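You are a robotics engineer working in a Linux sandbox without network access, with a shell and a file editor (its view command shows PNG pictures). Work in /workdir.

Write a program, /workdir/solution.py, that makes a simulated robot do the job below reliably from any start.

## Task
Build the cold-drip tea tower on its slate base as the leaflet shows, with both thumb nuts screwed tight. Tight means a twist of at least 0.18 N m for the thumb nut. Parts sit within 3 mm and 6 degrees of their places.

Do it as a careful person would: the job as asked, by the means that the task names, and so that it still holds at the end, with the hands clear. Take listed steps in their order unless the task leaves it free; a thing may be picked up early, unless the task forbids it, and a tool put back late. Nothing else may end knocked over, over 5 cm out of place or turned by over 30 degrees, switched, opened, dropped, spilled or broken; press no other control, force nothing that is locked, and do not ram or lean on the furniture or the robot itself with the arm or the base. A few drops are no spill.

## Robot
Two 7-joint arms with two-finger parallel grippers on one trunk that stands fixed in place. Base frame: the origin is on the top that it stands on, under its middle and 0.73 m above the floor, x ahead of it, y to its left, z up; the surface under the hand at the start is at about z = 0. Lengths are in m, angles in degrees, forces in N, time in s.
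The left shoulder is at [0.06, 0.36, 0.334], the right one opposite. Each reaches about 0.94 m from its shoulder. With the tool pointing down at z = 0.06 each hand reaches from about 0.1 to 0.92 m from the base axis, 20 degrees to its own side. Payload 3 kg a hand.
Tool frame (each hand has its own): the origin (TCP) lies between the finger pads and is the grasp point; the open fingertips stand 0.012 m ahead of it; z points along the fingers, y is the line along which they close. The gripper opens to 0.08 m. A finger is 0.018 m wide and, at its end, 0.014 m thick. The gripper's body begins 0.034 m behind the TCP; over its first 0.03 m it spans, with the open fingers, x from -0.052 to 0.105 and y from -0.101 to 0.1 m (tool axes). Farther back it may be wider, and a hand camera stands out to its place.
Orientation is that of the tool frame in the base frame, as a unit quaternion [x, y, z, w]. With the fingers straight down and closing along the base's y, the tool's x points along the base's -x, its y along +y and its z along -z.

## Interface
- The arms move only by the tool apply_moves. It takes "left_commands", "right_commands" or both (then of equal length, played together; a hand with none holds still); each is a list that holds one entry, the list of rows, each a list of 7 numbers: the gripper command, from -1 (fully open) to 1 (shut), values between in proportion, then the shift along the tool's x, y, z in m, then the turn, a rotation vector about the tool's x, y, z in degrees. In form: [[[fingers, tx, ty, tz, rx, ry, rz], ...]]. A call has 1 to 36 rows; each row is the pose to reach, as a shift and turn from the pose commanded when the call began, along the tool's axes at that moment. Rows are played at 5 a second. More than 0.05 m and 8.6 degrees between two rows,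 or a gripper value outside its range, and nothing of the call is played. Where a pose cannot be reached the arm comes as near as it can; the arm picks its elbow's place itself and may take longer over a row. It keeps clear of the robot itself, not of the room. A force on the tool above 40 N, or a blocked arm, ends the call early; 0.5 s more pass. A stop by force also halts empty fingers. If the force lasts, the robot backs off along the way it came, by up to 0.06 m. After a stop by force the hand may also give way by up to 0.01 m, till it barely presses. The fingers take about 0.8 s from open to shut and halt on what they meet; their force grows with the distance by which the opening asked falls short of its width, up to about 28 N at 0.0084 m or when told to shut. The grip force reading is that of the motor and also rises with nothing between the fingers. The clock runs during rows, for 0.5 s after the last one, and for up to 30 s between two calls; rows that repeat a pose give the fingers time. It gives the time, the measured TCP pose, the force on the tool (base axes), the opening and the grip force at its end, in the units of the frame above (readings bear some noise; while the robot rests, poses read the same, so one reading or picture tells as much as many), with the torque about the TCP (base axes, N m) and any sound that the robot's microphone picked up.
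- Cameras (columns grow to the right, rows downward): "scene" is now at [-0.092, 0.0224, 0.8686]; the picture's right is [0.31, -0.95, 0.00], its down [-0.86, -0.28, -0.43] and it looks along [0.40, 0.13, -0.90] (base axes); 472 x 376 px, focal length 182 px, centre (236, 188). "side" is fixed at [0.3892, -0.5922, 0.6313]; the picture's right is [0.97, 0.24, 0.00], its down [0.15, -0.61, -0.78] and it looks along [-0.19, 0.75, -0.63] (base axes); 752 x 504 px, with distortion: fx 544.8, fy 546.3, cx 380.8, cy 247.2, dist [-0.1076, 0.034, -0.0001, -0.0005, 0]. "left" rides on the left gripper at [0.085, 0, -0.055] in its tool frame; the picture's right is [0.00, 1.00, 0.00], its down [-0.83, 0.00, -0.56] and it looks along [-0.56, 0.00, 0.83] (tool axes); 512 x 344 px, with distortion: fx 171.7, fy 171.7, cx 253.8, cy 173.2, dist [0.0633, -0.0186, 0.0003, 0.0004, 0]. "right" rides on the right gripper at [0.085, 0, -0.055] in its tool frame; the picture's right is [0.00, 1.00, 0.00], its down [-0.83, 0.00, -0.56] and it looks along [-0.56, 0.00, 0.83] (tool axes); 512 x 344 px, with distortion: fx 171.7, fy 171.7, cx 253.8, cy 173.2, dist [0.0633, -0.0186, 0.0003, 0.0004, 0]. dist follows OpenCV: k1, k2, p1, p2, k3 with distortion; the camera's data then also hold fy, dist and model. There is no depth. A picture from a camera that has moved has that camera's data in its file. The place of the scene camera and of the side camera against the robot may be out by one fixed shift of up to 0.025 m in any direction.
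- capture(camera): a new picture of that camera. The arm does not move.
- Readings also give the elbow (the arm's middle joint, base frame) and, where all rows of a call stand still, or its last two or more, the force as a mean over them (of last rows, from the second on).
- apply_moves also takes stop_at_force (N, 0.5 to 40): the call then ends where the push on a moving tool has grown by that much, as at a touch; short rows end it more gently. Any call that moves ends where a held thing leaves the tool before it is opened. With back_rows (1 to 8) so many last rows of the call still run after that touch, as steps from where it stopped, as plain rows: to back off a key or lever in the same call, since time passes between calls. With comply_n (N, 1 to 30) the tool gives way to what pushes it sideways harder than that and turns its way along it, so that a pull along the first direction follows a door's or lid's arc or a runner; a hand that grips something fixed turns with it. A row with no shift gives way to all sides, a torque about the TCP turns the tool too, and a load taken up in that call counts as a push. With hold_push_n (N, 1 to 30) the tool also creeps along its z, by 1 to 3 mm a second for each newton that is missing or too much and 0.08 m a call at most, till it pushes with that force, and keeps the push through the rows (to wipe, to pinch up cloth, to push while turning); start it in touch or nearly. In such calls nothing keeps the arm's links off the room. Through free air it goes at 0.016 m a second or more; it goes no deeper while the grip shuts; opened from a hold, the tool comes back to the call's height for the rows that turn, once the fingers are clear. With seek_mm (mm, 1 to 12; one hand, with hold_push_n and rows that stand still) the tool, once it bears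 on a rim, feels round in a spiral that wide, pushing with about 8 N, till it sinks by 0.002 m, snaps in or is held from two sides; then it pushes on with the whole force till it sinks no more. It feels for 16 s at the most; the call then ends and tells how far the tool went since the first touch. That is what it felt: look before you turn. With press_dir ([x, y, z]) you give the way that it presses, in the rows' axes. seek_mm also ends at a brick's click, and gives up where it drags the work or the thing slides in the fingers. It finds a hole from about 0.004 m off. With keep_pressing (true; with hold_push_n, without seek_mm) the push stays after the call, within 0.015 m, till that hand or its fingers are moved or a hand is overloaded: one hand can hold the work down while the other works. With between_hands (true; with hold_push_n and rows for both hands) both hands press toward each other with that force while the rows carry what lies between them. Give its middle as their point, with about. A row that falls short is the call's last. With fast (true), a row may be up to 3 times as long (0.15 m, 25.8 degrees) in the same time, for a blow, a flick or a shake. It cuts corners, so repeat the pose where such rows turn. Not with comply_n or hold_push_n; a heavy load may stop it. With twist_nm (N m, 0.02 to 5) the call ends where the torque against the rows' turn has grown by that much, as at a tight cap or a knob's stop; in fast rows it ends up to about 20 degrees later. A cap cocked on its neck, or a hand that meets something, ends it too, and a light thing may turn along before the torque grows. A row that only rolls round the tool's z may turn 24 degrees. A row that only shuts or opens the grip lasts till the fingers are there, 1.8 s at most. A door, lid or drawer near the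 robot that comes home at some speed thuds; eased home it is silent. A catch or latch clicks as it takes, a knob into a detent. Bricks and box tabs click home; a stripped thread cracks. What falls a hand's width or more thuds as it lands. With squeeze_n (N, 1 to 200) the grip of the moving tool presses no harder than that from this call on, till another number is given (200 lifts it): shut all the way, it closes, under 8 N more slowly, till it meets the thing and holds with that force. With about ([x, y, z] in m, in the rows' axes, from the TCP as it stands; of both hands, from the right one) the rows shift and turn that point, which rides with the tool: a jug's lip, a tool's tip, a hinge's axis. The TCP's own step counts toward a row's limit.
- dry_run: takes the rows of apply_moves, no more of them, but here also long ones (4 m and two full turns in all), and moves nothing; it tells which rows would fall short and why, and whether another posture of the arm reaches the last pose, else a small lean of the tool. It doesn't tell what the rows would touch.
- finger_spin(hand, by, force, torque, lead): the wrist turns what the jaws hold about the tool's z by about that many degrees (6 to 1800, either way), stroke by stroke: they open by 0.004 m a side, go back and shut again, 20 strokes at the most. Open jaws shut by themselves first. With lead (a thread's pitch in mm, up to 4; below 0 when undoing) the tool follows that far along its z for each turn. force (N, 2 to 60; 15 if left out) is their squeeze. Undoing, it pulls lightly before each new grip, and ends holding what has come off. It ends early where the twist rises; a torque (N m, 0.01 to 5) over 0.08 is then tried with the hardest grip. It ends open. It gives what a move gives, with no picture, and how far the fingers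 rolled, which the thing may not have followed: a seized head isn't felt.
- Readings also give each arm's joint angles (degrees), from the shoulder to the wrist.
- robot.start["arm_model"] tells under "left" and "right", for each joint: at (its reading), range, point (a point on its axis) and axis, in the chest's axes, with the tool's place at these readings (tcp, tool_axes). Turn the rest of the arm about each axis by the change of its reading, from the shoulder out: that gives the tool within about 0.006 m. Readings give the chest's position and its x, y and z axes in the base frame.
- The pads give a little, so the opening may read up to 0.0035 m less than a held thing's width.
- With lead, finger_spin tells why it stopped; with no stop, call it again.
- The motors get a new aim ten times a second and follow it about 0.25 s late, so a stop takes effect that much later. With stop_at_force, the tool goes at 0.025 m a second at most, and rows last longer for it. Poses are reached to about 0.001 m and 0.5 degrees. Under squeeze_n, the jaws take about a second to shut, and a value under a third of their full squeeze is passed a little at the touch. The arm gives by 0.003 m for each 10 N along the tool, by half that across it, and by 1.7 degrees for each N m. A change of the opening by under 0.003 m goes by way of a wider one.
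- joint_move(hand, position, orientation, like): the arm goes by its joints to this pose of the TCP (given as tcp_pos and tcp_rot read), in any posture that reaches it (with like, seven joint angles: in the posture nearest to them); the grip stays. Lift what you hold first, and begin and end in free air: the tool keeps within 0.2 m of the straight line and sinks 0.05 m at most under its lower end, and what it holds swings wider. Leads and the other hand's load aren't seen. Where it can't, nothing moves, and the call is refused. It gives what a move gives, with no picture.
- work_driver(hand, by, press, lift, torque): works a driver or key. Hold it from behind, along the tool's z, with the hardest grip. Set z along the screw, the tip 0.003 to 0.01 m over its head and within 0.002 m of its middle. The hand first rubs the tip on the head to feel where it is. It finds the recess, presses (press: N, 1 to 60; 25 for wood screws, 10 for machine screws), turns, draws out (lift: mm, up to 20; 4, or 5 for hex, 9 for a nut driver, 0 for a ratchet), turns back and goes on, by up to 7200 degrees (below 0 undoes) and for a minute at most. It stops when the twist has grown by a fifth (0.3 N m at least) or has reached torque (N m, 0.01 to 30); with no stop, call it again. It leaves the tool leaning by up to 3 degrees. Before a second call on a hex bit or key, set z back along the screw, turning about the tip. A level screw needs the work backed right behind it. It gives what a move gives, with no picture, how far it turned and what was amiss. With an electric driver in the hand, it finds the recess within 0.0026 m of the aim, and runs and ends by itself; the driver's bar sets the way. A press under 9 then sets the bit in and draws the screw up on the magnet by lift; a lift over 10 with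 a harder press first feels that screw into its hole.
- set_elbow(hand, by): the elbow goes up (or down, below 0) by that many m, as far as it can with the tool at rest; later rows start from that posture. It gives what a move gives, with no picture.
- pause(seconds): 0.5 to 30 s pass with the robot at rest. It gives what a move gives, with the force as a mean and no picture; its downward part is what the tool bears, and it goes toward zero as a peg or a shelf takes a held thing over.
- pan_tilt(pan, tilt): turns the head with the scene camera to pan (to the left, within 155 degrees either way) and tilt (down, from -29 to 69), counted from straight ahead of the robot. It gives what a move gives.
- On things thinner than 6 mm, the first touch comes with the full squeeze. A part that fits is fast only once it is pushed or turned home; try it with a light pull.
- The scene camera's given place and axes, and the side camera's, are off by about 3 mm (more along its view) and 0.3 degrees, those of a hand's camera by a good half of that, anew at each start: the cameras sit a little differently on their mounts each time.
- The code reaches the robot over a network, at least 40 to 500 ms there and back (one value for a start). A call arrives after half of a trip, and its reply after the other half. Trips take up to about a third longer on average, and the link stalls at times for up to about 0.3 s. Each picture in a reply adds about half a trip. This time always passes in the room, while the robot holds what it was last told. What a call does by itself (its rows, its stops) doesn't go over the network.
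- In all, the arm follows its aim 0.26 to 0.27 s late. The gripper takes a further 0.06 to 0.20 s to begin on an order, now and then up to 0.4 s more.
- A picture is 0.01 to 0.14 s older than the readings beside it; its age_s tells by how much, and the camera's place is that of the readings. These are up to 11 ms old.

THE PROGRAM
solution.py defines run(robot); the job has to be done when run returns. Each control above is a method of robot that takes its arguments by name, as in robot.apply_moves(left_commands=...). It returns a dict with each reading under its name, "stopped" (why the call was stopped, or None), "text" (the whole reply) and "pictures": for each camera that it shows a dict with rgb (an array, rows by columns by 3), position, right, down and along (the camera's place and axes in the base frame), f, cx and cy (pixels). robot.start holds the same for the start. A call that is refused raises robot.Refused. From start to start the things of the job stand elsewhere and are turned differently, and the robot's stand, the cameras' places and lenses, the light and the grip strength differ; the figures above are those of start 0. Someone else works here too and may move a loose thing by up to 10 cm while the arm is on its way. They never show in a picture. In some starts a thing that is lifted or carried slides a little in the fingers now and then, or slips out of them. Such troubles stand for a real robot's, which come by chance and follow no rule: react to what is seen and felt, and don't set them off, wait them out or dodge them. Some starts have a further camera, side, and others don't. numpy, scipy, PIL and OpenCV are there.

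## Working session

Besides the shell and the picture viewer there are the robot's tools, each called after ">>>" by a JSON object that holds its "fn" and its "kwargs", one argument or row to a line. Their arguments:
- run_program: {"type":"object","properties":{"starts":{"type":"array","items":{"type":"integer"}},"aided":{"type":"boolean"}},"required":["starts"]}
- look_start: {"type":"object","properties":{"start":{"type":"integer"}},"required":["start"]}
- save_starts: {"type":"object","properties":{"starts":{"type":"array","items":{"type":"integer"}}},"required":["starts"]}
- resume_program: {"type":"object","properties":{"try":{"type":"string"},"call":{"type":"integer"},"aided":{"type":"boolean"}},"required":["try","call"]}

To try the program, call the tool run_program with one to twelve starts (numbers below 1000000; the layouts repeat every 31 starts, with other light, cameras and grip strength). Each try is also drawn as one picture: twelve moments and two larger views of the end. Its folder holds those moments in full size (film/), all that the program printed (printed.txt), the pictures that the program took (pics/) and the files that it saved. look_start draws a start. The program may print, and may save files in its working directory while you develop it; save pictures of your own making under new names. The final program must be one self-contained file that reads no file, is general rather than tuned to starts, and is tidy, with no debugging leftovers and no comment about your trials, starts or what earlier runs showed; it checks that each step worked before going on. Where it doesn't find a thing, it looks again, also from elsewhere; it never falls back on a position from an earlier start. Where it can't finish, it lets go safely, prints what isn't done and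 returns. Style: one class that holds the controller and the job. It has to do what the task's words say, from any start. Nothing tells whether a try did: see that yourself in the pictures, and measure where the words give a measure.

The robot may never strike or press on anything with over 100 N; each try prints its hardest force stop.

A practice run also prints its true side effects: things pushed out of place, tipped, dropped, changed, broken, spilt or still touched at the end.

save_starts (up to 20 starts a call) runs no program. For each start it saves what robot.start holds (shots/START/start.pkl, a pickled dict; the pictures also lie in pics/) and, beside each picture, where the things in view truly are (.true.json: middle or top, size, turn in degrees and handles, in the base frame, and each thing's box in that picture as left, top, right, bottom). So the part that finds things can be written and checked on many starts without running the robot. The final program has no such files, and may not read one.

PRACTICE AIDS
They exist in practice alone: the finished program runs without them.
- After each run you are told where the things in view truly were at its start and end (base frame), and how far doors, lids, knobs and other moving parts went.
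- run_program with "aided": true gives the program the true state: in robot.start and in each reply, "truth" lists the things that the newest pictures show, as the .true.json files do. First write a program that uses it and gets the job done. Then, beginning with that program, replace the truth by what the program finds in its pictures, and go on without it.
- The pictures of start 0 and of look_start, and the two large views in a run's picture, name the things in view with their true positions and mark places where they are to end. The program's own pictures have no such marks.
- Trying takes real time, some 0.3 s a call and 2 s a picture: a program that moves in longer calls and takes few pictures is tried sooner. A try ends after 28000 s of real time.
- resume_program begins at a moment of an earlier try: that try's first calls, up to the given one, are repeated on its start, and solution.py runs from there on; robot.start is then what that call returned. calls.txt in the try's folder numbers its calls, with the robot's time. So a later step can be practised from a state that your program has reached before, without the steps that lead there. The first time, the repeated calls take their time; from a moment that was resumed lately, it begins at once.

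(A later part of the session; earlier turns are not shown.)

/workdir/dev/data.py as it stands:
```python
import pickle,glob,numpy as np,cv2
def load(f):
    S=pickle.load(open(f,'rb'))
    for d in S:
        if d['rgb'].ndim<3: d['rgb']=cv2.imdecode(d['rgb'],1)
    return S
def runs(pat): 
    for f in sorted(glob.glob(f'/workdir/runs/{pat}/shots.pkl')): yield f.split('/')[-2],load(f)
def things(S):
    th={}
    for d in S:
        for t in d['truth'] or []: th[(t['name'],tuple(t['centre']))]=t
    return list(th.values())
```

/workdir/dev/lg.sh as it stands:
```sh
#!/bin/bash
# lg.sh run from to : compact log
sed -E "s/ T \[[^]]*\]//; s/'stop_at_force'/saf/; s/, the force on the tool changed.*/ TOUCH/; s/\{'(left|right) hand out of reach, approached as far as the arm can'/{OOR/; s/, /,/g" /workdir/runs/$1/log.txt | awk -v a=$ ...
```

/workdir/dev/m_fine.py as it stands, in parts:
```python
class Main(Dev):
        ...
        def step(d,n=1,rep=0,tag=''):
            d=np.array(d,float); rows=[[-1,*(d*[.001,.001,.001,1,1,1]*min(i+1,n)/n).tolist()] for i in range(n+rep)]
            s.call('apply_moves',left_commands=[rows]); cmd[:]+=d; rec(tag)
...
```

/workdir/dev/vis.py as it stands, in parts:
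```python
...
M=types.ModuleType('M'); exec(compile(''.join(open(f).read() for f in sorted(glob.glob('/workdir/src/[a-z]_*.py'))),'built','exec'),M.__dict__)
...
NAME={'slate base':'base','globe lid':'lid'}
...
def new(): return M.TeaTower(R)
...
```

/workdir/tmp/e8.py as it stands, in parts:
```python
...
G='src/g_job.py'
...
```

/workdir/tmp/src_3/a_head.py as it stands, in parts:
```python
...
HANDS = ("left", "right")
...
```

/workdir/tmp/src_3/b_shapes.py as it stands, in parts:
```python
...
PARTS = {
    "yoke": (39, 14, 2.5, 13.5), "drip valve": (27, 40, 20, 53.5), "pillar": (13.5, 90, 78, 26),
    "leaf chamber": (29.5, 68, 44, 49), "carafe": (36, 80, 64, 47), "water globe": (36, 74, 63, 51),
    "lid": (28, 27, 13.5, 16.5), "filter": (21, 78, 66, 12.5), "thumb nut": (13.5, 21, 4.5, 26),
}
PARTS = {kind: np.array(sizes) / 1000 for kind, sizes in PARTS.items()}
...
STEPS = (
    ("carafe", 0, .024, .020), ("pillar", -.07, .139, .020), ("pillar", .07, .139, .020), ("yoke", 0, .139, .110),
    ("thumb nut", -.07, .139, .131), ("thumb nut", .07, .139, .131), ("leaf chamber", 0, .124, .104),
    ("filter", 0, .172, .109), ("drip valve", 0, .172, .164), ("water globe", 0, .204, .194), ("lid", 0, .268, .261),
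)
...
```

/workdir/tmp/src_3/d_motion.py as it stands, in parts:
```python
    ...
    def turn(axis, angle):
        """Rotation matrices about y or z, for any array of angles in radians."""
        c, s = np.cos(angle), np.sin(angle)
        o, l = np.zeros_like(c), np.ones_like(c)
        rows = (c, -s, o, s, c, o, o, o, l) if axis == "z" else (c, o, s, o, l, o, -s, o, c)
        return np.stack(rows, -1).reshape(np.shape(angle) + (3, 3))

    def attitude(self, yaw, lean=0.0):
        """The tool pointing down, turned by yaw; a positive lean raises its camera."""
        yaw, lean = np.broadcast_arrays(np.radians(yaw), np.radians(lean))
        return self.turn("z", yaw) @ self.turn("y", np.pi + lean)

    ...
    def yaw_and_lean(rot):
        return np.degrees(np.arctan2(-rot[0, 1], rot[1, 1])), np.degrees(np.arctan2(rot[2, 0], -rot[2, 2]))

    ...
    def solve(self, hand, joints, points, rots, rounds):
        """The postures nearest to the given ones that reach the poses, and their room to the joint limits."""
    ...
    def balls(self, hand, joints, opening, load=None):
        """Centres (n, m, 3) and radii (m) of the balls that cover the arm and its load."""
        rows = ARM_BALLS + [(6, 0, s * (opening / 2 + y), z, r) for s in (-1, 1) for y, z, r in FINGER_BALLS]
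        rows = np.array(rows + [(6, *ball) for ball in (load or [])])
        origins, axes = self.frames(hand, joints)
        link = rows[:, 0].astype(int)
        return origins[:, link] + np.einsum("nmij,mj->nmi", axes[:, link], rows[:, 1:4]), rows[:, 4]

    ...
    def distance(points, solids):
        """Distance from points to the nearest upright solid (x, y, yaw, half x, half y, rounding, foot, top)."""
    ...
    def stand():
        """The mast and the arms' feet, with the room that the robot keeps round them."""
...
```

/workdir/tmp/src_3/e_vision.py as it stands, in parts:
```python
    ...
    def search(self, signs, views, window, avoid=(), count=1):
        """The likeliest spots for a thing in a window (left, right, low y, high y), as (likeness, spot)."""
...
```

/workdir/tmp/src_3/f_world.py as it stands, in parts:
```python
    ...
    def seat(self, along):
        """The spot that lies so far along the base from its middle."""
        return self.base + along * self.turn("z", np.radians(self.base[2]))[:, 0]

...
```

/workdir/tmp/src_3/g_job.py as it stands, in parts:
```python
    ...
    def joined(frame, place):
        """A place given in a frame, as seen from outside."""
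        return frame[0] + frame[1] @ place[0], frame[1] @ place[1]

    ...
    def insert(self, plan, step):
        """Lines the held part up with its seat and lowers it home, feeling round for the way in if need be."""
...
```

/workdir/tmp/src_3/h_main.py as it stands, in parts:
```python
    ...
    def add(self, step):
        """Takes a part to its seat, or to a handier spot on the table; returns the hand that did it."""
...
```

```bash
cd /workdir && cat > tmp/rel2.py <<'E'
import sys,re,glob; sys.path.insert(0,'dev')
from vis import *
from collections import defaultdict
out=defaultdict(list)
for f in sorted(glob.glob(f'/workdir/runs/{sys.argv[1]}/shots.pkl')):
    S=pickle.load(open(f,'rb')); name=f.split('/')[-2][9:]
    for i,d in enumerate(S[:-3]):
        if d['tag']!='note_hold' or S[i+1]['tag']!='line_up' or S[i+2]['tag']!='line_up': continue
        T=new(); h=d['cam']; d1,d2,d3=S[i+1:i+4]
        held=d1['belief']['held']; k=held['part']['kind']; H=M.PARTS[k][1]/2; step=M.STEPS[d1['step']]
        tr=lambda d,kind,near:min([t for t in d['truth'] if NAME.get(t['name'],t['name'])==kind],key=lambda t:np.linalg.norm(np.array(t['centre'])-near),default=None)
        mid=lambda d,pl:(lambda p:p[0]+p[1][:,2]*H)(T.joined(d[h+'_pose'],pl))
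        Rz=lambda d:T.turn('z',np.radians(T.yaw_and_lean(d[h+'_pose'][1])[0]))[:2,:2]
        m0=mid(d,held['place']); t0=tr(d,k,m0); 
        held2=d2['belief']['held']; m2=mid(d2,held2['place']); t2=tr(d2,k,m2)
        T.base=d3['belief']['base']; b=tr(d2,'base',np.r_[T.base[:2],0])
        if not(t0 and t2 and b): continue
        u=np.array([np.cos(np.radians(b['yaw'])),np.sin(np.radians(b['yaw']))]); u*=np.sign(u@T.turn('z',np.radians(T.base[2]))[:2,0])
        e_find=Rz(d).T@(held['part']['spot'][:2]-t0['centre'][:2]); e_note=Rz(d).T@(m0[:2]-t0['centre'][:2]); e_hold=Rz(d2).T@(m2[:2]-t2['centre'][:2])
        e_base=Rz(d2).T@(T.seat(step[1])[:2]-b['centre'][:2]-step[1]*u)
        n=0
        while i+2+n<len(S) and S[i+2+n]['tag'] in('line_up','insert'): n+=1
        r=np.r_[e_find,e_note,e_hold,e_base,e_hold-e_base]*1000; out[k].append(r)
        if len(sys.argv)>2 and k in sys.argv[2:]: print(name,k,h[0],held['plan']['lean'],'find',r[:2].round(1),'note',r[2:4].round(1),'hold',r[4:6].round(1),'base',r[6:8].round(1),'rel',r[8:].round(1),'tries',n)
for k,v in out.items():
    v=np.array(v); print(f'{k:13s}',len(v),'mean',v.mean(0).round(1),'sd',v.std(0).round(1))
E
python3 tmp/rel2.py '030_*' 'leaf chamber' lid 'thumb nut' pillar | sort -s -k2,2
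```

```text
lid           8 mean [-0.3  0.1  0.3  0.2  0.5  0.2 -0.3  0.1  0.7  0.1] sd [0.8 0.6 1.2 0.5 1.3 0.4 0.5 0.5 1.4 0.5]
yoke          10 mean [ 0.  -0.4  0.2  0.1 -0.  -0.  -0.  -0.2  0.   0.2] sd [0.5 0.8 0.8 0.5 0.7 0.6 0.7 0.6 0.8 0.7]
carafe        12 mean [-0.2  0.4 -0.2  0.3 -0.1 -0.  -0.2 -0.3  0.1  0.3] sd [0.7 0.6 0.7 0.4 0.7 0.6 0.5 0.6 0.7 0.6]
pillar        24 mean [-0.3  0.1 -0.2  0.1 -0.4  0.   0.1 -0.1 -0.5  0.1] sd [0.7 0.5 0.7 0.6 0.7 0.6 1.  0.7 1.  0.5]
filter        8 mean [-0.4 -0.5 -0.4 -0.4 -0.2 -0.3 -0.6 -0.3  0.4  0.1] sd [0.6 0.4 0.7 0.4 0.7 0.4 0.6 0.4 0.6 0.7]
leaf chamber  8 mean [-0.4 -0.2 -0.3 -0.2 -0.3 -0.2 -0.5 -0.2  0.2 -0.1] sd [1.  0.5 1.1 0.4 0.9 0.6 0.5 0.5 1.1 0.8]
water globe   7 mean [ 0.4 -0.   0.6 -0.   0.9  0.1 -0.1 -0.1  1.   0.2] sd [0.8 0.4 0.7 0.5 0.7 0.7 0.6 0.5 0.8 0.5]
37 leaf chamber r -15 find [-1.5 -0.8] note [-1.5 -0.6] hold [-1.2 -0.4] base [-0.8 -0.2] rel [-0.5 -0.1] tries 3
38 leaf chamber l 0 find [-0.3 -0.4] note [-0.1 -0.4] hold [-0.1 -0.5] base [-0.1  0.1] rel [ 0.  -0.5] tries 1
39 leaf chamber r 0 find [-1.1  0.7] note [-1.1  0.3] hold [-0.2 -0.3] base [-1.1 -1.1] rel [0.9 0.8] tries 3
41 leaf chamber r 0 find [-0.3  0.1] note [-0.4  0.2] hold [-0.4  0.1] base [-0.5  0. ] rel [0.1 0.1] tries 1
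52 leaf chamber r 0 find [ 0.4 -0.6] note [ 0.7 -0.7] hold [ 0.1 -1.5] base [-0.9  0.4] rel [ 1.1 -1.9] tries 8
53 leaf chamber r 0 find [0.5 0.1] note [0.8 0.2] hold [0.4 0.5] base [0.5 0.5] rel [-0.  0.] tries 3
57 leaf chamber r 0 find [-2.  -0.7] note [-2.  -0.8] hold [-2.3 -0.3] base [-0.2 -0.7] rel [-2.1  0.4] tries 9
60 leaf chamber r 0 find [ 0.9 -0.3] note [1.1 0.2] hold [0.9 0.4] base [-1.2 -0.3] rel [2.1 0.7] tries 12
37 lid l -15 find [-1.   1.2] note [-0.2  0.9] hold [ 0.1 -0.1] base [-0.6  0.8] rel [ 0.7 -0.9] tries 1
38 lid l -25 find [ 0.2 -0.1] note [ 1.8 -0.1] hold [2.9 0.3] base [-0.4  0.7] rel [ 3.3 -0.4] tries 21
38 lid l -25 find [ 0.9 -0.6] note [ 2.5 -0.3] hold [2.  0.8] base [-0.3  0.5] rel [2.3 0.2] tries 1
39 lid l 0 find [-0.2  0.7] note [0.  0.9] hold [0.6 0.6] base [0.  0.1] rel [0.6 0.5] tries 1
41 lid l 0 find [ 0.7 -0.4] note [0.8 0.1] hold [0.5 0.5] base [ 0.6 -0.2] rel [-0.1  0.7] tries 1
52 lid l 0 find [-0.7  0.5] note [-0.7 -0.6] hold [-0.4 -0.3] base [ 0.2 -0.4] rel [-0.7  0.1] tries 1
57 lid r 0 find [-1.3 -0.3] note [-1.2  0. ] hold [-1.5 -0.2] base [-0.4 -0.5] rel [-1.1  0.3] tries 1
60 lid r 0 find [-1.1  0.2] note [-0.9  0.6] hold [-0.4  0.1] base [-1.3 -0.5] rel [0.9 0.5] tries 1
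thumb nut     17 mean [-0.  -0.2  0.1 -0.1  0.1  0.   0.1  0.1  0.  -0. ] sd [0.9 0.4 0.9 0.6 0.9 0.5 0.8 0.5 0.8 0.7]
37 pillar l 0 find [-0.7 -0.2] note [-0.6  0.2] hold [-0.8  1. ] base [-0.3  0.7] rel [-0.5  0.3] tries 1
37 pillar r 0 find [-1.7  0. ] note [-1.4 -0.2] hold [-1.2 -0.3] base [ 0.1 -0.2] rel [-1.3 -0.1] tries 5
38 pillar l 0 find [1.  0.7] note [ 1.3 -0.6] hold [-0.2 -0.6] base [0.9 0. ] rel [-1.  -0.7] tries 1
38 pillar r 0 find [0.4 0.5] note [0.7 1. ] hold [0.4 0.6] base [1.4 0.7] rel [-1.  -0.1] tries 3
39 pillar r 0 find [-0.4 -0.3] note [-0.3 -0.6] hold [ 0.3 -0.4] base [ 0.5 -0.7] rel [-0.2  0.3] tries 1
39 pillar l 0 find [ 0.4 -0. ] note [0.1 0.1] hold [0.3 0.9] base [1.8 0.5] rel [-1.5  0.4] tries 4
41 pillar l 0 find [0.6 0.7] note [0.7 0.6] hold [ 0.5 -0.5] base [ 1.5 -1.1] rel [-1.   0.6] tries 1
41 pillar r 25 find [-1.1  0.2] note [-1.1  0.3] hold [-0.4  0.4] base [-0.4 -0.2] rel [0.  0.6] tries 1
52 pillar l 15 find [ 0.2 -0.5] note [ 0.2 -0.8] hold [ 0.4 -1. ] base [-1.8 -0.3] rel [ 2.2 -0.7] tries 2
52 pillar r 0 find [-0.8 -0.6] note [-0.5 -0.2] hold [-1.2 -0.5] base [-0.1 -0.9] rel [-1.1  0.4] tries 1
53 pillar r 15 find [0.2 1. ] note [0.1 1.1] hold [0.7 0.1] base [0.5 0.9] rel [ 0.2 -0.8] tries 1
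53 pillar r 0 find [0.1 0.7] note [0.2 0.7] hold [-0.4  0.6] base [ 0.6 -0.2] rel [-1.   0.8] tries 8
53 pillar l 25 find [-0.5  0.1] note [-0.6  0.1] hold [-0.5  0.3] base [0.1 0.4] rel [-0.6 -0.1] tries 1
55 pillar r 0 find [0.1 0.4] note [0.1 0.3] hold [-0.3  0.7] base [ 0.3 -0.1] rel [-0.7  0.8] tries 1
55 pillar r 0 find [-0.5 -0.4] note [-0.4  0. ] hold [-0.7  0.4] base [-0.3  0.5] rel [-0.3 -0.1] tries 1
57 pillar r 0 find [-0.6  0.1] note [-0.4 -0.2] hold [-0.5 -0. ] base [-1.3 -0.1] rel [0.7 0.1] tries 1
57 pillar r 0 find [-1.4 -0.5] note [-1.3 -0.5] hold [-1.9 -0.6] base [0.  0.5] rel [-1.9 -1.1] tries 3
58 pillar r 0 find [0.3 0.7] note [0.5 0.9] hold [-0.4  0.9] base [-0.9  1. ] rel [ 0.5 -0.1] tries 1
59 pillar r 0 find [-0.6 -0.7] note [-0.6 -0.5] hold [-0.6 -0.9] base [ 0.9 -1.4] rel [-1.4  0.4] tries 1
59 pillar r 0 find [ 0.7 -1.1] note [ 0.4 -0.9] hold [ 0.3 -0.2] base [ 1.4 -0.4] rel [-1.2  0.2] tries 23
60 pillar r 0 find [0.1 0.7] note [0.3 1.1] hold [0.5 0.2] base [-0.6  0.7] rel [ 1.1 -0.6] tries 2
60 pillar r 0 find [-0.1 -0.2] note [-0.1 -0.4] hold [-0.6  0.4] base [-0.7  0.1] rel [0.1 0.3] tries 1
61 pillar r 15 find [-1.1 -0. ] note [-1.2 -0.2] hold [-1.5 -0.2] base [-2.1 -1. ] rel [0.6 0.8] tries 1
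61 pillar r 0 find [-1.4  0.1] note [-1.5  0. ] hold [-1.1 -0.5] base [ 0.6 -1.2] rel [-1.8  0.7] tries 3
37 thumb nut l 0 find [ 0.4 -0.5] note [0.7 0.8] hold [1.3 0.5] base [0.4 0.9] rel [ 0.9 -0.3] tries 1
37 thumb nut l -25 find [-0.  -0.6] note [-0.2 -1.1] hold [-0.3 -0.3] base [-0.7 -0.5] rel [0.4 0.2] tries 1
38 thumb nut l 15 find [1.5 0.3] note [1.4 0.2] hold [0.9 0.2] base [0.3 0.1] rel [0.6 0.1] tries 1
38 thumb nut r 0 find [0.9 0.1] note [1.  0.9] hold [0.2 0.8] base [0.9 0.6] rel [-0.7  0.2] tries 1
39 thumb nut l 0 find [-1.3 -0.2] note [-1.   0.3] hold [-0.9  0.3] base [0.3 0.1] rel [-1.2  0.2] tries 3
39 thumb nut r 0 find [-1.3  0. ] note [-1.2 -0.6] hold [-1.1 -0.4] base [-0.3 -0.1] rel [-0.8 -0.3] tries 3
41 thumb nut r 0 find [-0.9 -0.5] note [-0.7 -0.2] hold [-0.4 -0.5] base [-0.6  1.1] rel [ 0.2 -1.7] tries 3
41 thumb nut r 0 find [-0.5 -0.8] note [-0.3 -0.2] hold [-0.5 -0. ] base [-1.2  0.6] rel [ 0.8 -0.7] tries 1
52 thumb nut r 15 find [-0.9 -0.5] note [-0.7 -0.7] hold [-0.9 -0.4] base [0.9 0. ] rel [-1.7 -0.4] tries 3
52 thumb nut l 0 find [0.3 0.2] note [0.3 0. ] hold [ 0.8 -0.1] base [1. 0.] rel [-0.2 -0.1] tries 1
53 thumb nut r 0 find [ 0.4 -0.5] note [ 0.5 -0.1] hold [1.2 0.6] base [0.8 0.2] rel [0.4 0.4] tries 1
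53 thumb nut r 0 find [0.1 0.5] note [0. 0.] hold [-0.3 -0.1] base [ 0.  -0.6] rel [-0.3  0.5] tries 1
55 thumb nut l 25 find [1.  0.3] note [1.1 0. ] hold [1.4 0.4] base [ 0.1 -0.9] rel [1.3 1.3] tries 4
57 thumb nut l -15 find [-0.4  0. ] note [0.1 0.5] hold [1.1 0.8] base [0.2 0.2] rel [0.9 0.7] tries 2
57 thumb nut r -25 find [-1.3 -0.2] note [-1.4  0.5] hold [-1.5 -0.3] base [-1.7 -0.2] rel [ 0.2 -0.1] tries 1
60 thumb nut r 0 find [ 0.1 -0.1] note [ 0.1 -0.6] hold [-0.6 -0.5] base [-0.5  0.3] rel [-0.2 -0.9] tries 1
60 thumb nut l 15 find [ 1.5 -0.5] note [ 1.7 -0.9] hold [ 1.3 -0.5] base [ 1.4 -0.7] rel [-0.1  0.2] tries 3
drip valve    12 mean [-3.   0.  -3.1 -0.  -2.9  0.2  0.2  0.6 -3.1 -0.4] sd [2.9 0.6 3.2 0.6 3.1 0.5 0.7 0.3 3.5 0.6]
```

```bash
cd /workdir && cat > dev/sb.sh <<'E'
#!/bin/bash
# sb.sh run k [before] : the calls before the k-th setback
n=$(grep "SETBACK" /workdir/runs/$1/log.txt | sed -n $2p | awk '{print $1}')
W=${W:-250} /workdir/dev/lg.sh $1 $((n-${3:-4})) $n | grep -v -E "LIES|MARK|SHOWS|PLACED" | sed -E 's/ F \[[^]]*\] w [0-9.]+ [0-9.]+//; s/stopped in row ([0-9]+).*/STOP \1/'; echo
E
chmod +x dev/sb.sh; grep PLAN runs/030_start61/log.txt | tail -1;  dev/sb.sh 030_start61 1 7; for k in 2 4 5 6; do dev/sb.sh 030_start52 $k 4; done;  W=200 dev/lg.sh 030_start52 0 9999 | grep -E "PLAN|SETBACK|EXAMINED|TRUTH" | cut -c1-150 | tail -28
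```

```text
 159  344.7 PLAN right lean -25 yaws 110.0 140.0 relay None at [58.7, 225.0] 0
 157  343.1     r 1r  p [237.8,107.5,130.3] [8.6,0.3] q [69,12,0,138,1,31,60]  
 158  344.7     r 4r  p [236.9,106.8,189.2] [8.6,0.3] q [69,4,0,137,0,39,60]  
 159  344.7 PLAN right lean -25 yaws 110.0 140.0 relay None at [58.7,225.0] 0
 160  357.3     r 30r  p [57.5,224.1,120.6] [110.2,-24.8] q [73,23,20,133,29,2,-49]  
 161  358.5     r joint_move  p [58.7,224.8,119.0] [110.1,-24.7] q [73,23,20,133,29,2,-49]  
 162  358.5 SEEN thumb nut 0.012 0.9615 0.8696
 162  358.5 FIND thumb nut True moved [-1.7,2.6] err [0.1,-1.4] z [0.0,0.021] tilt 0
 163  360.6     r 5r  p [57.3,225.8,88.7] [110.2,-24.7] q [72,28,21,132,29,-2,-50]  {OOR: "row 3 (row 3: the arm would meet the robot's body; short by 0.012 m and 0.0 degrees)"}
 164  361.7     r 3r  p [57.3,226.1,87.6] [110.2,-24.7] q [72,29,21,132,29,-2,-50]  {OOR: "row 1 (row 1: the arm would meet the robot's body; short by 0.012 m and 0.0 degrees)"}
 164  361.7 SETBACK the right hand did not get through: not there

 297  816.5 PLAN left lean 0 yaws 20.0 310.0 relay None at [639.0,595.3] 0
 298  825.5     l 36r  p [640.8,570.7,261.7] [19.3,0.2] q [-12,16,-8,108,3,56,-3]  
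 299  828.0     l 9r  p [638.7,595.9,115.8] [19.8,-0.1] q [-15,30,-8,111,6,39,-6]  
 300  829.4     l joint_move  p [638.7,595.9,117.0] [19.9,0.1] q [-21,30,-1,110,1,40,-3]  
 301  829.4 SEEN thumb nut 0.012 0.0228 0
 301  829.4 SEEN thumb nut 0.13 0.0655 0.312
 301  829.4 FIND thumb nut False moved [0.0,0.0] err [473.0,625.3] z [0.124,0.145] tilt 0
 301  829.4 SETBACK the thumb nut is not where it was

 531 1441.3     l 16r  p [175.2,-274.0,134.4] [-130.0,-15.0] q [62,29,17,113,8,30,-60]  
 532 1442.5     l joint_move  p [175.2,-274.3,133.6] [-130.0,-15.0] q [71,29,8,113,16,30,-66]  
 533 1442.5 SEEN drip valve 0.012 0.8554 0.8696
 533 1442.5 FIND drip valve True moved [-0.5,-2.6] err [0.6,-0.8] z [0.0,0.04] tilt 0
 534 1444.4     l 5r  p [174.9,-276.0,95.7] [-130.1,-15.0] q [71,33,8,112,16,27,-67]  {OOR: "row 3 (row 3: the arm would meet the robot's body; short by 0.006 m and 0.0 degrees)"}
 535 1445.4     l 3r  p [174.9,-275.8,95.7] [-130.0,-15.0] q [71,33,8,112,16,27,-67]  {OOR: "row 1 (row 1: the arm would meet the robot's body; short by 0.01 m and 0.0 degrees)"}
 535 1445.4 SETBACK the left hand did not get through: not there

 562 1531.9     l 36r  p [524.0,174.5,263.2] [26.1,41.3] q [-34,23,52,110,10,86,43]  
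 563 1537.8     l 29r  p [173.5,-277.7,162.8] [-9.9,60.0] q [32,65,52,76,7,84,63]  {OOR: "row 26 (row 26: the arm would meet the robot's body; short by 0.009 m and 0.0 degrees)"}
 564 1540.1     l joint_move  p [173.2,-278.0,162.4] [-9.9,59.9] q [61,51,8,74,41,94,46]  
 565 1543.4     l 10r  p [171.4,-254.9,140.7] [-9.9,59.9] q [60,49,8,81,41,91,42]  {OOR: "row 5 (row 5: the arm would meet the robot's body; short by 0.008 m and 0.0 degrees)"}
 566 1544.5     l joint_move  p [171.6,-254.9,140.9] [-9.9,59.9] q [60,49,8,81,41,91,42]  
 566 1544.5 SETBACK the left hand did not get through: not there

 587 1603.5     r joint_move  p [227.2,-122.4,327.0] [45.3,33.9] q [51,-23,1,141,4,95,6]  
 588 1603.5 STOCK missing True leaflet [0.6317 0.0295 1.2508] base [ 0.2364 -0.0373 -6.2968] [('drip valve',[174.6,-276.8],0),('water globe',[170.0,-178.5],0),('lid',[468.9,-17.2],0)]
 588 1603.5 TRUTH []
 588 1603.5 PLAN right lean 60 yaws 350.0 None relay [array([ 0.4,-0.2, 0. ]),0,60,np.float64(300.0)] at [174.6,-276.8] 0
 589 1610.0     r 13r  p [178.6,-270.1,143.1] [-7.5,58.6] q [30,-7,-17,167,17,77,9]  {OOR: "row 11 (row 11: the arm would meet the robot's body; short by 0.012 m and 3.0 degrees)"}
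 590 1611.3     r joint_move  p [178.7,-270.0,143.2] [-7.3,58.6] q [25,-7,-11,167,18,77,8]  
 591 1612.3     r 4r  p [177.4,-270.9,142.2] [-7.8,58.6] q [25,-7,-12,167,18,77,8]  {OOR: "row 1 (row 1: the arm would meet the robot's body; short by 0.005 m and 1.0 degrees)"}
 591 1612.3 SETBACK the right hand did not get through: not there

 137  325.1 PLAN right lean 0 yaws -20.0 -20.0 relay None at [462.1,174.3] 0
 148  343.5 SETBACK the yoke slipped out of the fingers
 175  420.4 TRUTH []
 189  462.1 EXAMINED yoke 0 [ 0.4621  0.2457 72.0356] err [0.1,-1.3] 0.0 z [0.0,0.014] tilt 0
 189  462.1 PLAN right lean 0 yaws -20.0 -20.0 relay None at [462.1,245.7] 0
 217  529.3 PLAN right lean 15 yaws 310.0 80.0 relay None at [264.5,327.8] 0
 297  816.5 PLAN left lean 0 yaws 20.0 310.0 relay None at [639.0,595.3] 0
 301  829.4 SETBACK the thumb nut is not where it was
 323  883.8 TRUTH []
 337  921.4 SETBACK the thumb nut is not where it seemed to be
 359  977.0 TRUTH []
 369  996.6 EXAMINED thumb nut 0 [ 0.4201 -0.1619 -0.135 ] err [-0.9,0.1] z [0.0,0.021] tilt 0
 369  996.6 PLAN left lean 0 yaws 290.0 310.0 relay None at [420.1,-161.9] 0
 435 1254.6 PLAN right lean 0 yaws 240.0 30.0 relay None at [188.7,108.6] 0
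 500 1362.9 PLAN left lean 0 yaws 300.0 300.0 relay None at [417.1,-290.7] 0
 530 1435.1 PLAN left lean -15 yaws 230.0 220.0 relay None at [175.1,-274.1] 0
 535 1445.4 SETBACK the left hand did not get through: not there
 557 1504.0 TRUTH []
 557 1504.0 PLAN left lean 60 yaws 350.0 None relay [array([ 0.26,-0.3 , 0.  ]),0,60,np.float64(10.0)] at [174.6,-276.8] 0
 566 1544.5 SETBACK the left hand did not get through: not there
 588 1603.5 TRUTH []
 588 1603.5 PLAN right lean 60 yaws 350.0 None relay [array([ 0.4,-0.2, 0. ]),0,60,np.float64(300.0)] at [174.6,-276.8] 0
 591 1612.3 SETBACK the right hand did not get through: not there
 617 1684.5 TRUTH []
 617 1684.5 PLAN left lean 0 yaws 200.0 None relay [array([ 0.42,-0.2 , 0.  ]),0,0,np.float64(300.0)] at [170.0,-178.5] 0
 640 1754.7 PLAN left lean -25 yaws 190.0 220.0 relay None at [174.6,-276.8] 0
 663 1800.5 PLAN left lean 0 yaws 300.0 300.0 relay None at [420.0,-200.0] 0
 685 1838.0 PLAN left lean 0 yaws 350.0 300.0 relay None at [468.9,-17.2] 0
```

```bash
cd /workdir && cat > tmp/oor.py <<'E'
import sys,re,glob,ast; sys.path.insert(0,'dev')
from vis import *
T=new(); seen=set()
for f in sorted(glob.glob(f'runs/{sys.argv[1]}/log.txt')):
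    q={}
    for l in open(f):
        m=re.search(r'^ *(\d+) .*? ([lr]) (\S+) .*p (\[[^]]*\]) (\[[^]]*\]).* w ([\d.]+) .* q (\[[^]]*\])',l)
        if not m: continue
        h='left' if m[2]=='l' else 'right'; q[h]=np.radians(eval(m[7]))
        w=re.search(r"row (\d+): the arm would meet ([^;]*); short by ([\d.]+)",l)
        if not w: continue
        key=(f,h,tuple(np.round(eval(m[4]),-1)))
        if key in seen: continue
        seen.add(key)
        yaw,lean=eval(m[5]); p=np.array(eval(m[4]))/1000
        j,_=T.solve(h,q[h][None],p[None],T.attitude(yaw,lean)[None],3)
        o=M.HANDS[h=='left']; oj=q.get(o,np.zeros(7))[None]
        c,r=T.balls(h,j,float(m[6])); c=c[0]
        st=T.stand(); G=np.array([T.distance(c[4:],[s])-r[4:] for s in st]); si,bi=np.unravel_index(G.argmin(),G.shape)
        co,ro=T.balls(o,oj,.08); D=np.linalg.norm(c[:,None]-co[0][None],axis=2)-r[:,None]-ro[None]; a,b=np.unravel_index(D.argmin(),D.shape)
        mast=G[:16].min(); mb=np.unravel_index(G[:16].argmin(),G[:16].shape)
        print(f.split('/')[1],m[1],h[0],m[3],m[4],m[5],w[2][4:],w[3],f'| stand {G.min()*1000:.0f} s{si} b{bi+4} | mast {mast*1000:.0f} s{mb[0]} b{mb[1]+4}| other {D.min()*1000:.0f} b{a} o{b}')
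for i,s in enumerate(T.stand()): print(i,np.round(s,3).tolist(),end='; ')
print(); print(list(enumerate(M.ARM_BALLS))[:18], len(M.ARM_BALLS))
E
python3 tmp/oor.py '0[23]*'
```

```text
021_start1 459 r 5r [93.4, 207.8, 115.0] [-29.9, 14.9] robot's body 0.007 | stand 14 s19 b58 | mast 63 s6 b9| other 54 b15 o0
021_start1 461 r 1r [93.4, 208.1, 113.9] [-30.0, 14.9] robot's body 0.004 | stand 13 s19 b58 | mast 63 s6 b9| other 54 b15 o0
021_start6 464 r 5r [216.9, 288.6, 112.0] [100.0, -15.2] robot's body 0.01 | stand 13 s19 b44 | mast 126 s10 b5| other 49 b13 o0
021_start6 497 r 5r [217.7, 289.3, 127.1] [-99.9, 24.9] robot's body 0.011 | stand 14 s19 b31 | mast 115 s5 b9| other 54 b16 o0
021_start6 638 l 5r [54.4, -196.6, 113.4] [40.0, 15.0] robot's body 0.012 | stand 12 s24 b45 | mast 52 s5 b11| other 70 b16 o1
021_start6 663 l 5r [55.5, -197.5, 113.7] [-139.8, -15.4] robot's body 0.012 | stand -2 s9 b7 | mast -2 s9 b7| other 70 b15 o1
021_start6 691 l 5r [55.0, -199.8, 119.9] [30.0, 35.0] robot's body 0.006 | stand -6 s10 b6 | mast -6 s10 b6| other 77 b63 o0
021_start6 692 l 5r [54.9, -199.7, 119.8] [30.0, 35.0] robot's body 0.013 | stand -6 s10 b6 | mast -6 s10 b6| other 77 b63 o0
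021_start6 722 l 20r [58.3, -9.8, 140.4] [-129.8, -0.0] robot's body 0.009 | stand -0 s4 b17 | mast -0 s4 b17| other 197 b12 o2
030_start37 477 l 15r [55.3, -196.4, 220.8] [-90.2, 0.0] other arm 0.005 | stand 45 s21 b61 | mast 81 s10 b7| other -0 b12 o2
030_start38 572 l 16r [105.3, -235.7, 76.7] [-109.8, -24.9] robot's body 0.005 | stand 20 s24 b59 | mast 63 s4 b11| other 106 b13 o1
030_start38 575 l 7r [103.1, -234.5, 56.1] [-109.8, -24.9] robot's body 0.005 | stand 16 s24 b61 | mast 49 s1 b10| other 115 b12 o1
030_start41 491 l 36r [-27.7, 199.1, 459.0] [-104.3, 42.2] robot's body 0.012 | stand 3 s11 b12 | mast 3 s11 b12| other 253 b12 o4
030_start52 534 l 5r [174.9, -276.0, 95.7] [-130.1, -15.0] robot's body 0.006 | stand 26 s24 b59 | mast 127 s10 b4| other 44 b12 o1
030_start52 536 l 17r [175.0, -274.4, 229.1] [-130.0, -15.0] other arm 0.011 | stand 42 s21 b59 | mast 154 s10 b7| other 12 b61 o1
030_start52 563 l 29r [173.5, -277.7, 162.8] [-9.9, 60.0] robot's body 0.009 | stand 17 s24 b66 | mast 228 s1 b58| other 34 b63 o1
030_start52 565 l 10r [171.4, -254.9, 140.7] [-9.9, 59.9] robot's body 0.008 | stand 14 s24 b66 | mast 164 s8 b4| other 61 b63 o1
030_start52 567 l 14r [171.5, -254.5, 258.1] [-9.9, 59.8] other arm 0.01 | stand 47 s21 b66 | mast 173 s9 b4| other 5 b45 o1
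030_start52 589 r 13r [178.6, -270.1, 143.1] [-7.5, 58.6] robot's body 0.012 | stand 15 s24 b66 | mast 216 s1 b58| other 460 b9 o3
030_start52 652 l 33r [174.5, -276.8, 214.5] [-170.0, -24.8] other arm 0.006 | stand 49 s21 b61 | mast 153 s10 b4| other 15 b23 o1
030_start58 175 r 36r [236.6, 369.0, 341.5] [-28.1, 34.7] other arm 0.023 | stand 56 s8 b5 | mast 56 s8 b5| other 16 b9 o3
030_start58 180 r 12r [245.3, 404.5, 267.9] [-28.5, 35.0] other arm 0.015 | stand 88 s16 b45 | mast 140 s8 b5| other 19 b63 o0
030_start58 183 r 36r [241.6, 388.3, 340.6] [-28.5, 35.0] other arm 0.014 | stand 100 s16 b66 | mast 148 s9 b5| other 28 b66 o0
030_start61 163 r 5r [57.3, 225.8, 88.7] [110.2, -24.7] robot's body 0.012 | stand 13 s6 b9 | mast 13 s6 b9| other 101 b13 o1
0 [0.0, 0.0, 0.0, 0.0, 0.0, 0.055, 0.0, 0.09]; 1 [-0.02, 0.0, 0.0, 0.09, 0.03, 0.0, 0.08, 0.11]; 2 [-0.026, 0.0, 0.0, 0.0, 0.0, 0.025, 0.1, 0.15]; 3 [-0.034, 0.0, 0.0, 0.0, 0.0, 0.025, 0.15, 0.2]; 4 [-0.041, 0.0, 0.0, 0.0, 0.0, 0.025, 0.2, 0.25]; 5 [-0.049, 0.0, 0.0, 0.0, 0.0, 0.025, 0.25, 0.3]; 6 [-0.056, 0.0, 0.0, 0.0, 0.0, 0.025, 0.3, 0.35]; 7 [-0.064, 0.0, 0.0, 0.0, 0.0, 0.008, 0.35, 0.4]; 8 [-0.071, 0.0, 0.0, 0.0, 0.0, 0.008, 0.4, 0.45]; 9 [-0.079, 0.0, 0.0, 0.0, 0.0, 0.008, 0.45, 0.5]; 10 [-0.086, 0.0, 0.0, 0.0, 0.0, 0.008, 0.5, 0.55]; 11 [-0.094, 0.0, 0.0, 0.0, 0.0, 0.008, 0.55, 0.6]; 12 [-0.101, 0.0, 0.0, 0.0, 0.0, 0.008, 0.6, 0.65]; 13 [-0.109, 0.0, 0.0, 0.0, 0.0, 0.008, 0.65, 0.7]; 14 [-0.116, 0.0, 0.0, 0.0, 0.0, 0.008, 0.7, 0.75]; 15 [-0.124, 0.0, 0.0, 0.0, 0.0, 0.008, 0.75, 0.8]; 16 [0.06, 0.36, 0.0, 0.0, 0.0, 0.064, 0.0, 0.3]; 17 [-0.025, 0.36, 0.0, 0.07, 0.095, 0.0, 0.0, 0.03]; 18 [-0.01, 0.36, 0.0, 0.07, 0.07, 0.0, 0.0, 0.13]; 19 [0.06, 0.36, 0.0, 0.0, 0.0, 0.096, 0.03, 0.14]; 20 [0.06, 0.36, 0.0, 0.0, 0.0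, 0.072, 0.0, 0.06]; 21 [0.06, -0.36, 0.0, 0.0, 0.0, 0.064, 0.0, 0.3]; 22 [-0.025, -0.36, 0.0, 0.07, 0.095, 0.0, 0.0, 0.03]; 23 [-0.01, -0.36, 0.0, 0.07, 0.07, 0.0, 0.0, 0.13]; 24 [0.06, -0.36, 0.0, 0.0, 0.0, 0.096, 0.03, 0.14]; 25 [0.06, -0.36, 0.0, 0.0, 0.0, 0.072, 0.0, 0.06]; 
[(0, (0, 0, -0.065, 0, 0.066)), (1, (0, 0, 0.065, 0, 0.066)), (2, (2, 0, 0, -0.2, 0.066)), (3, (2, 0, 0, -0.1, 0.066)), (4, (3, 0, -0.05, 0, 0.068)), (5, (3, 0, 0.05, 0, 0.068)), (6, (4, 0, 0, -0.3, 0.07)), (7, (4, 0, 0, -0.22, 0.07)), (8, (4, 0, 0.04, -0.14, 0.06)), (9, (4, 0, 0.07, -0.07, 0.055)), (10, (4, 0, 0.075, 0, 0.062)), (11, (4, 0, 0, 0, 0.062)), (12, (5, -0.088, 0, -0.01, 0.058)), (13, (5, -0.088, 0, 0.035, 0.058)), (14, (6, 0, 0, -0.14, 0.05)), (15, (6, 0, 0.07, -0.138, 0.034)), (16, (6, 0, -0.07, -0.138, 0.034)), (17, (6, 0, np.float64(-0.075), -0.098, 0.032))] 66
```

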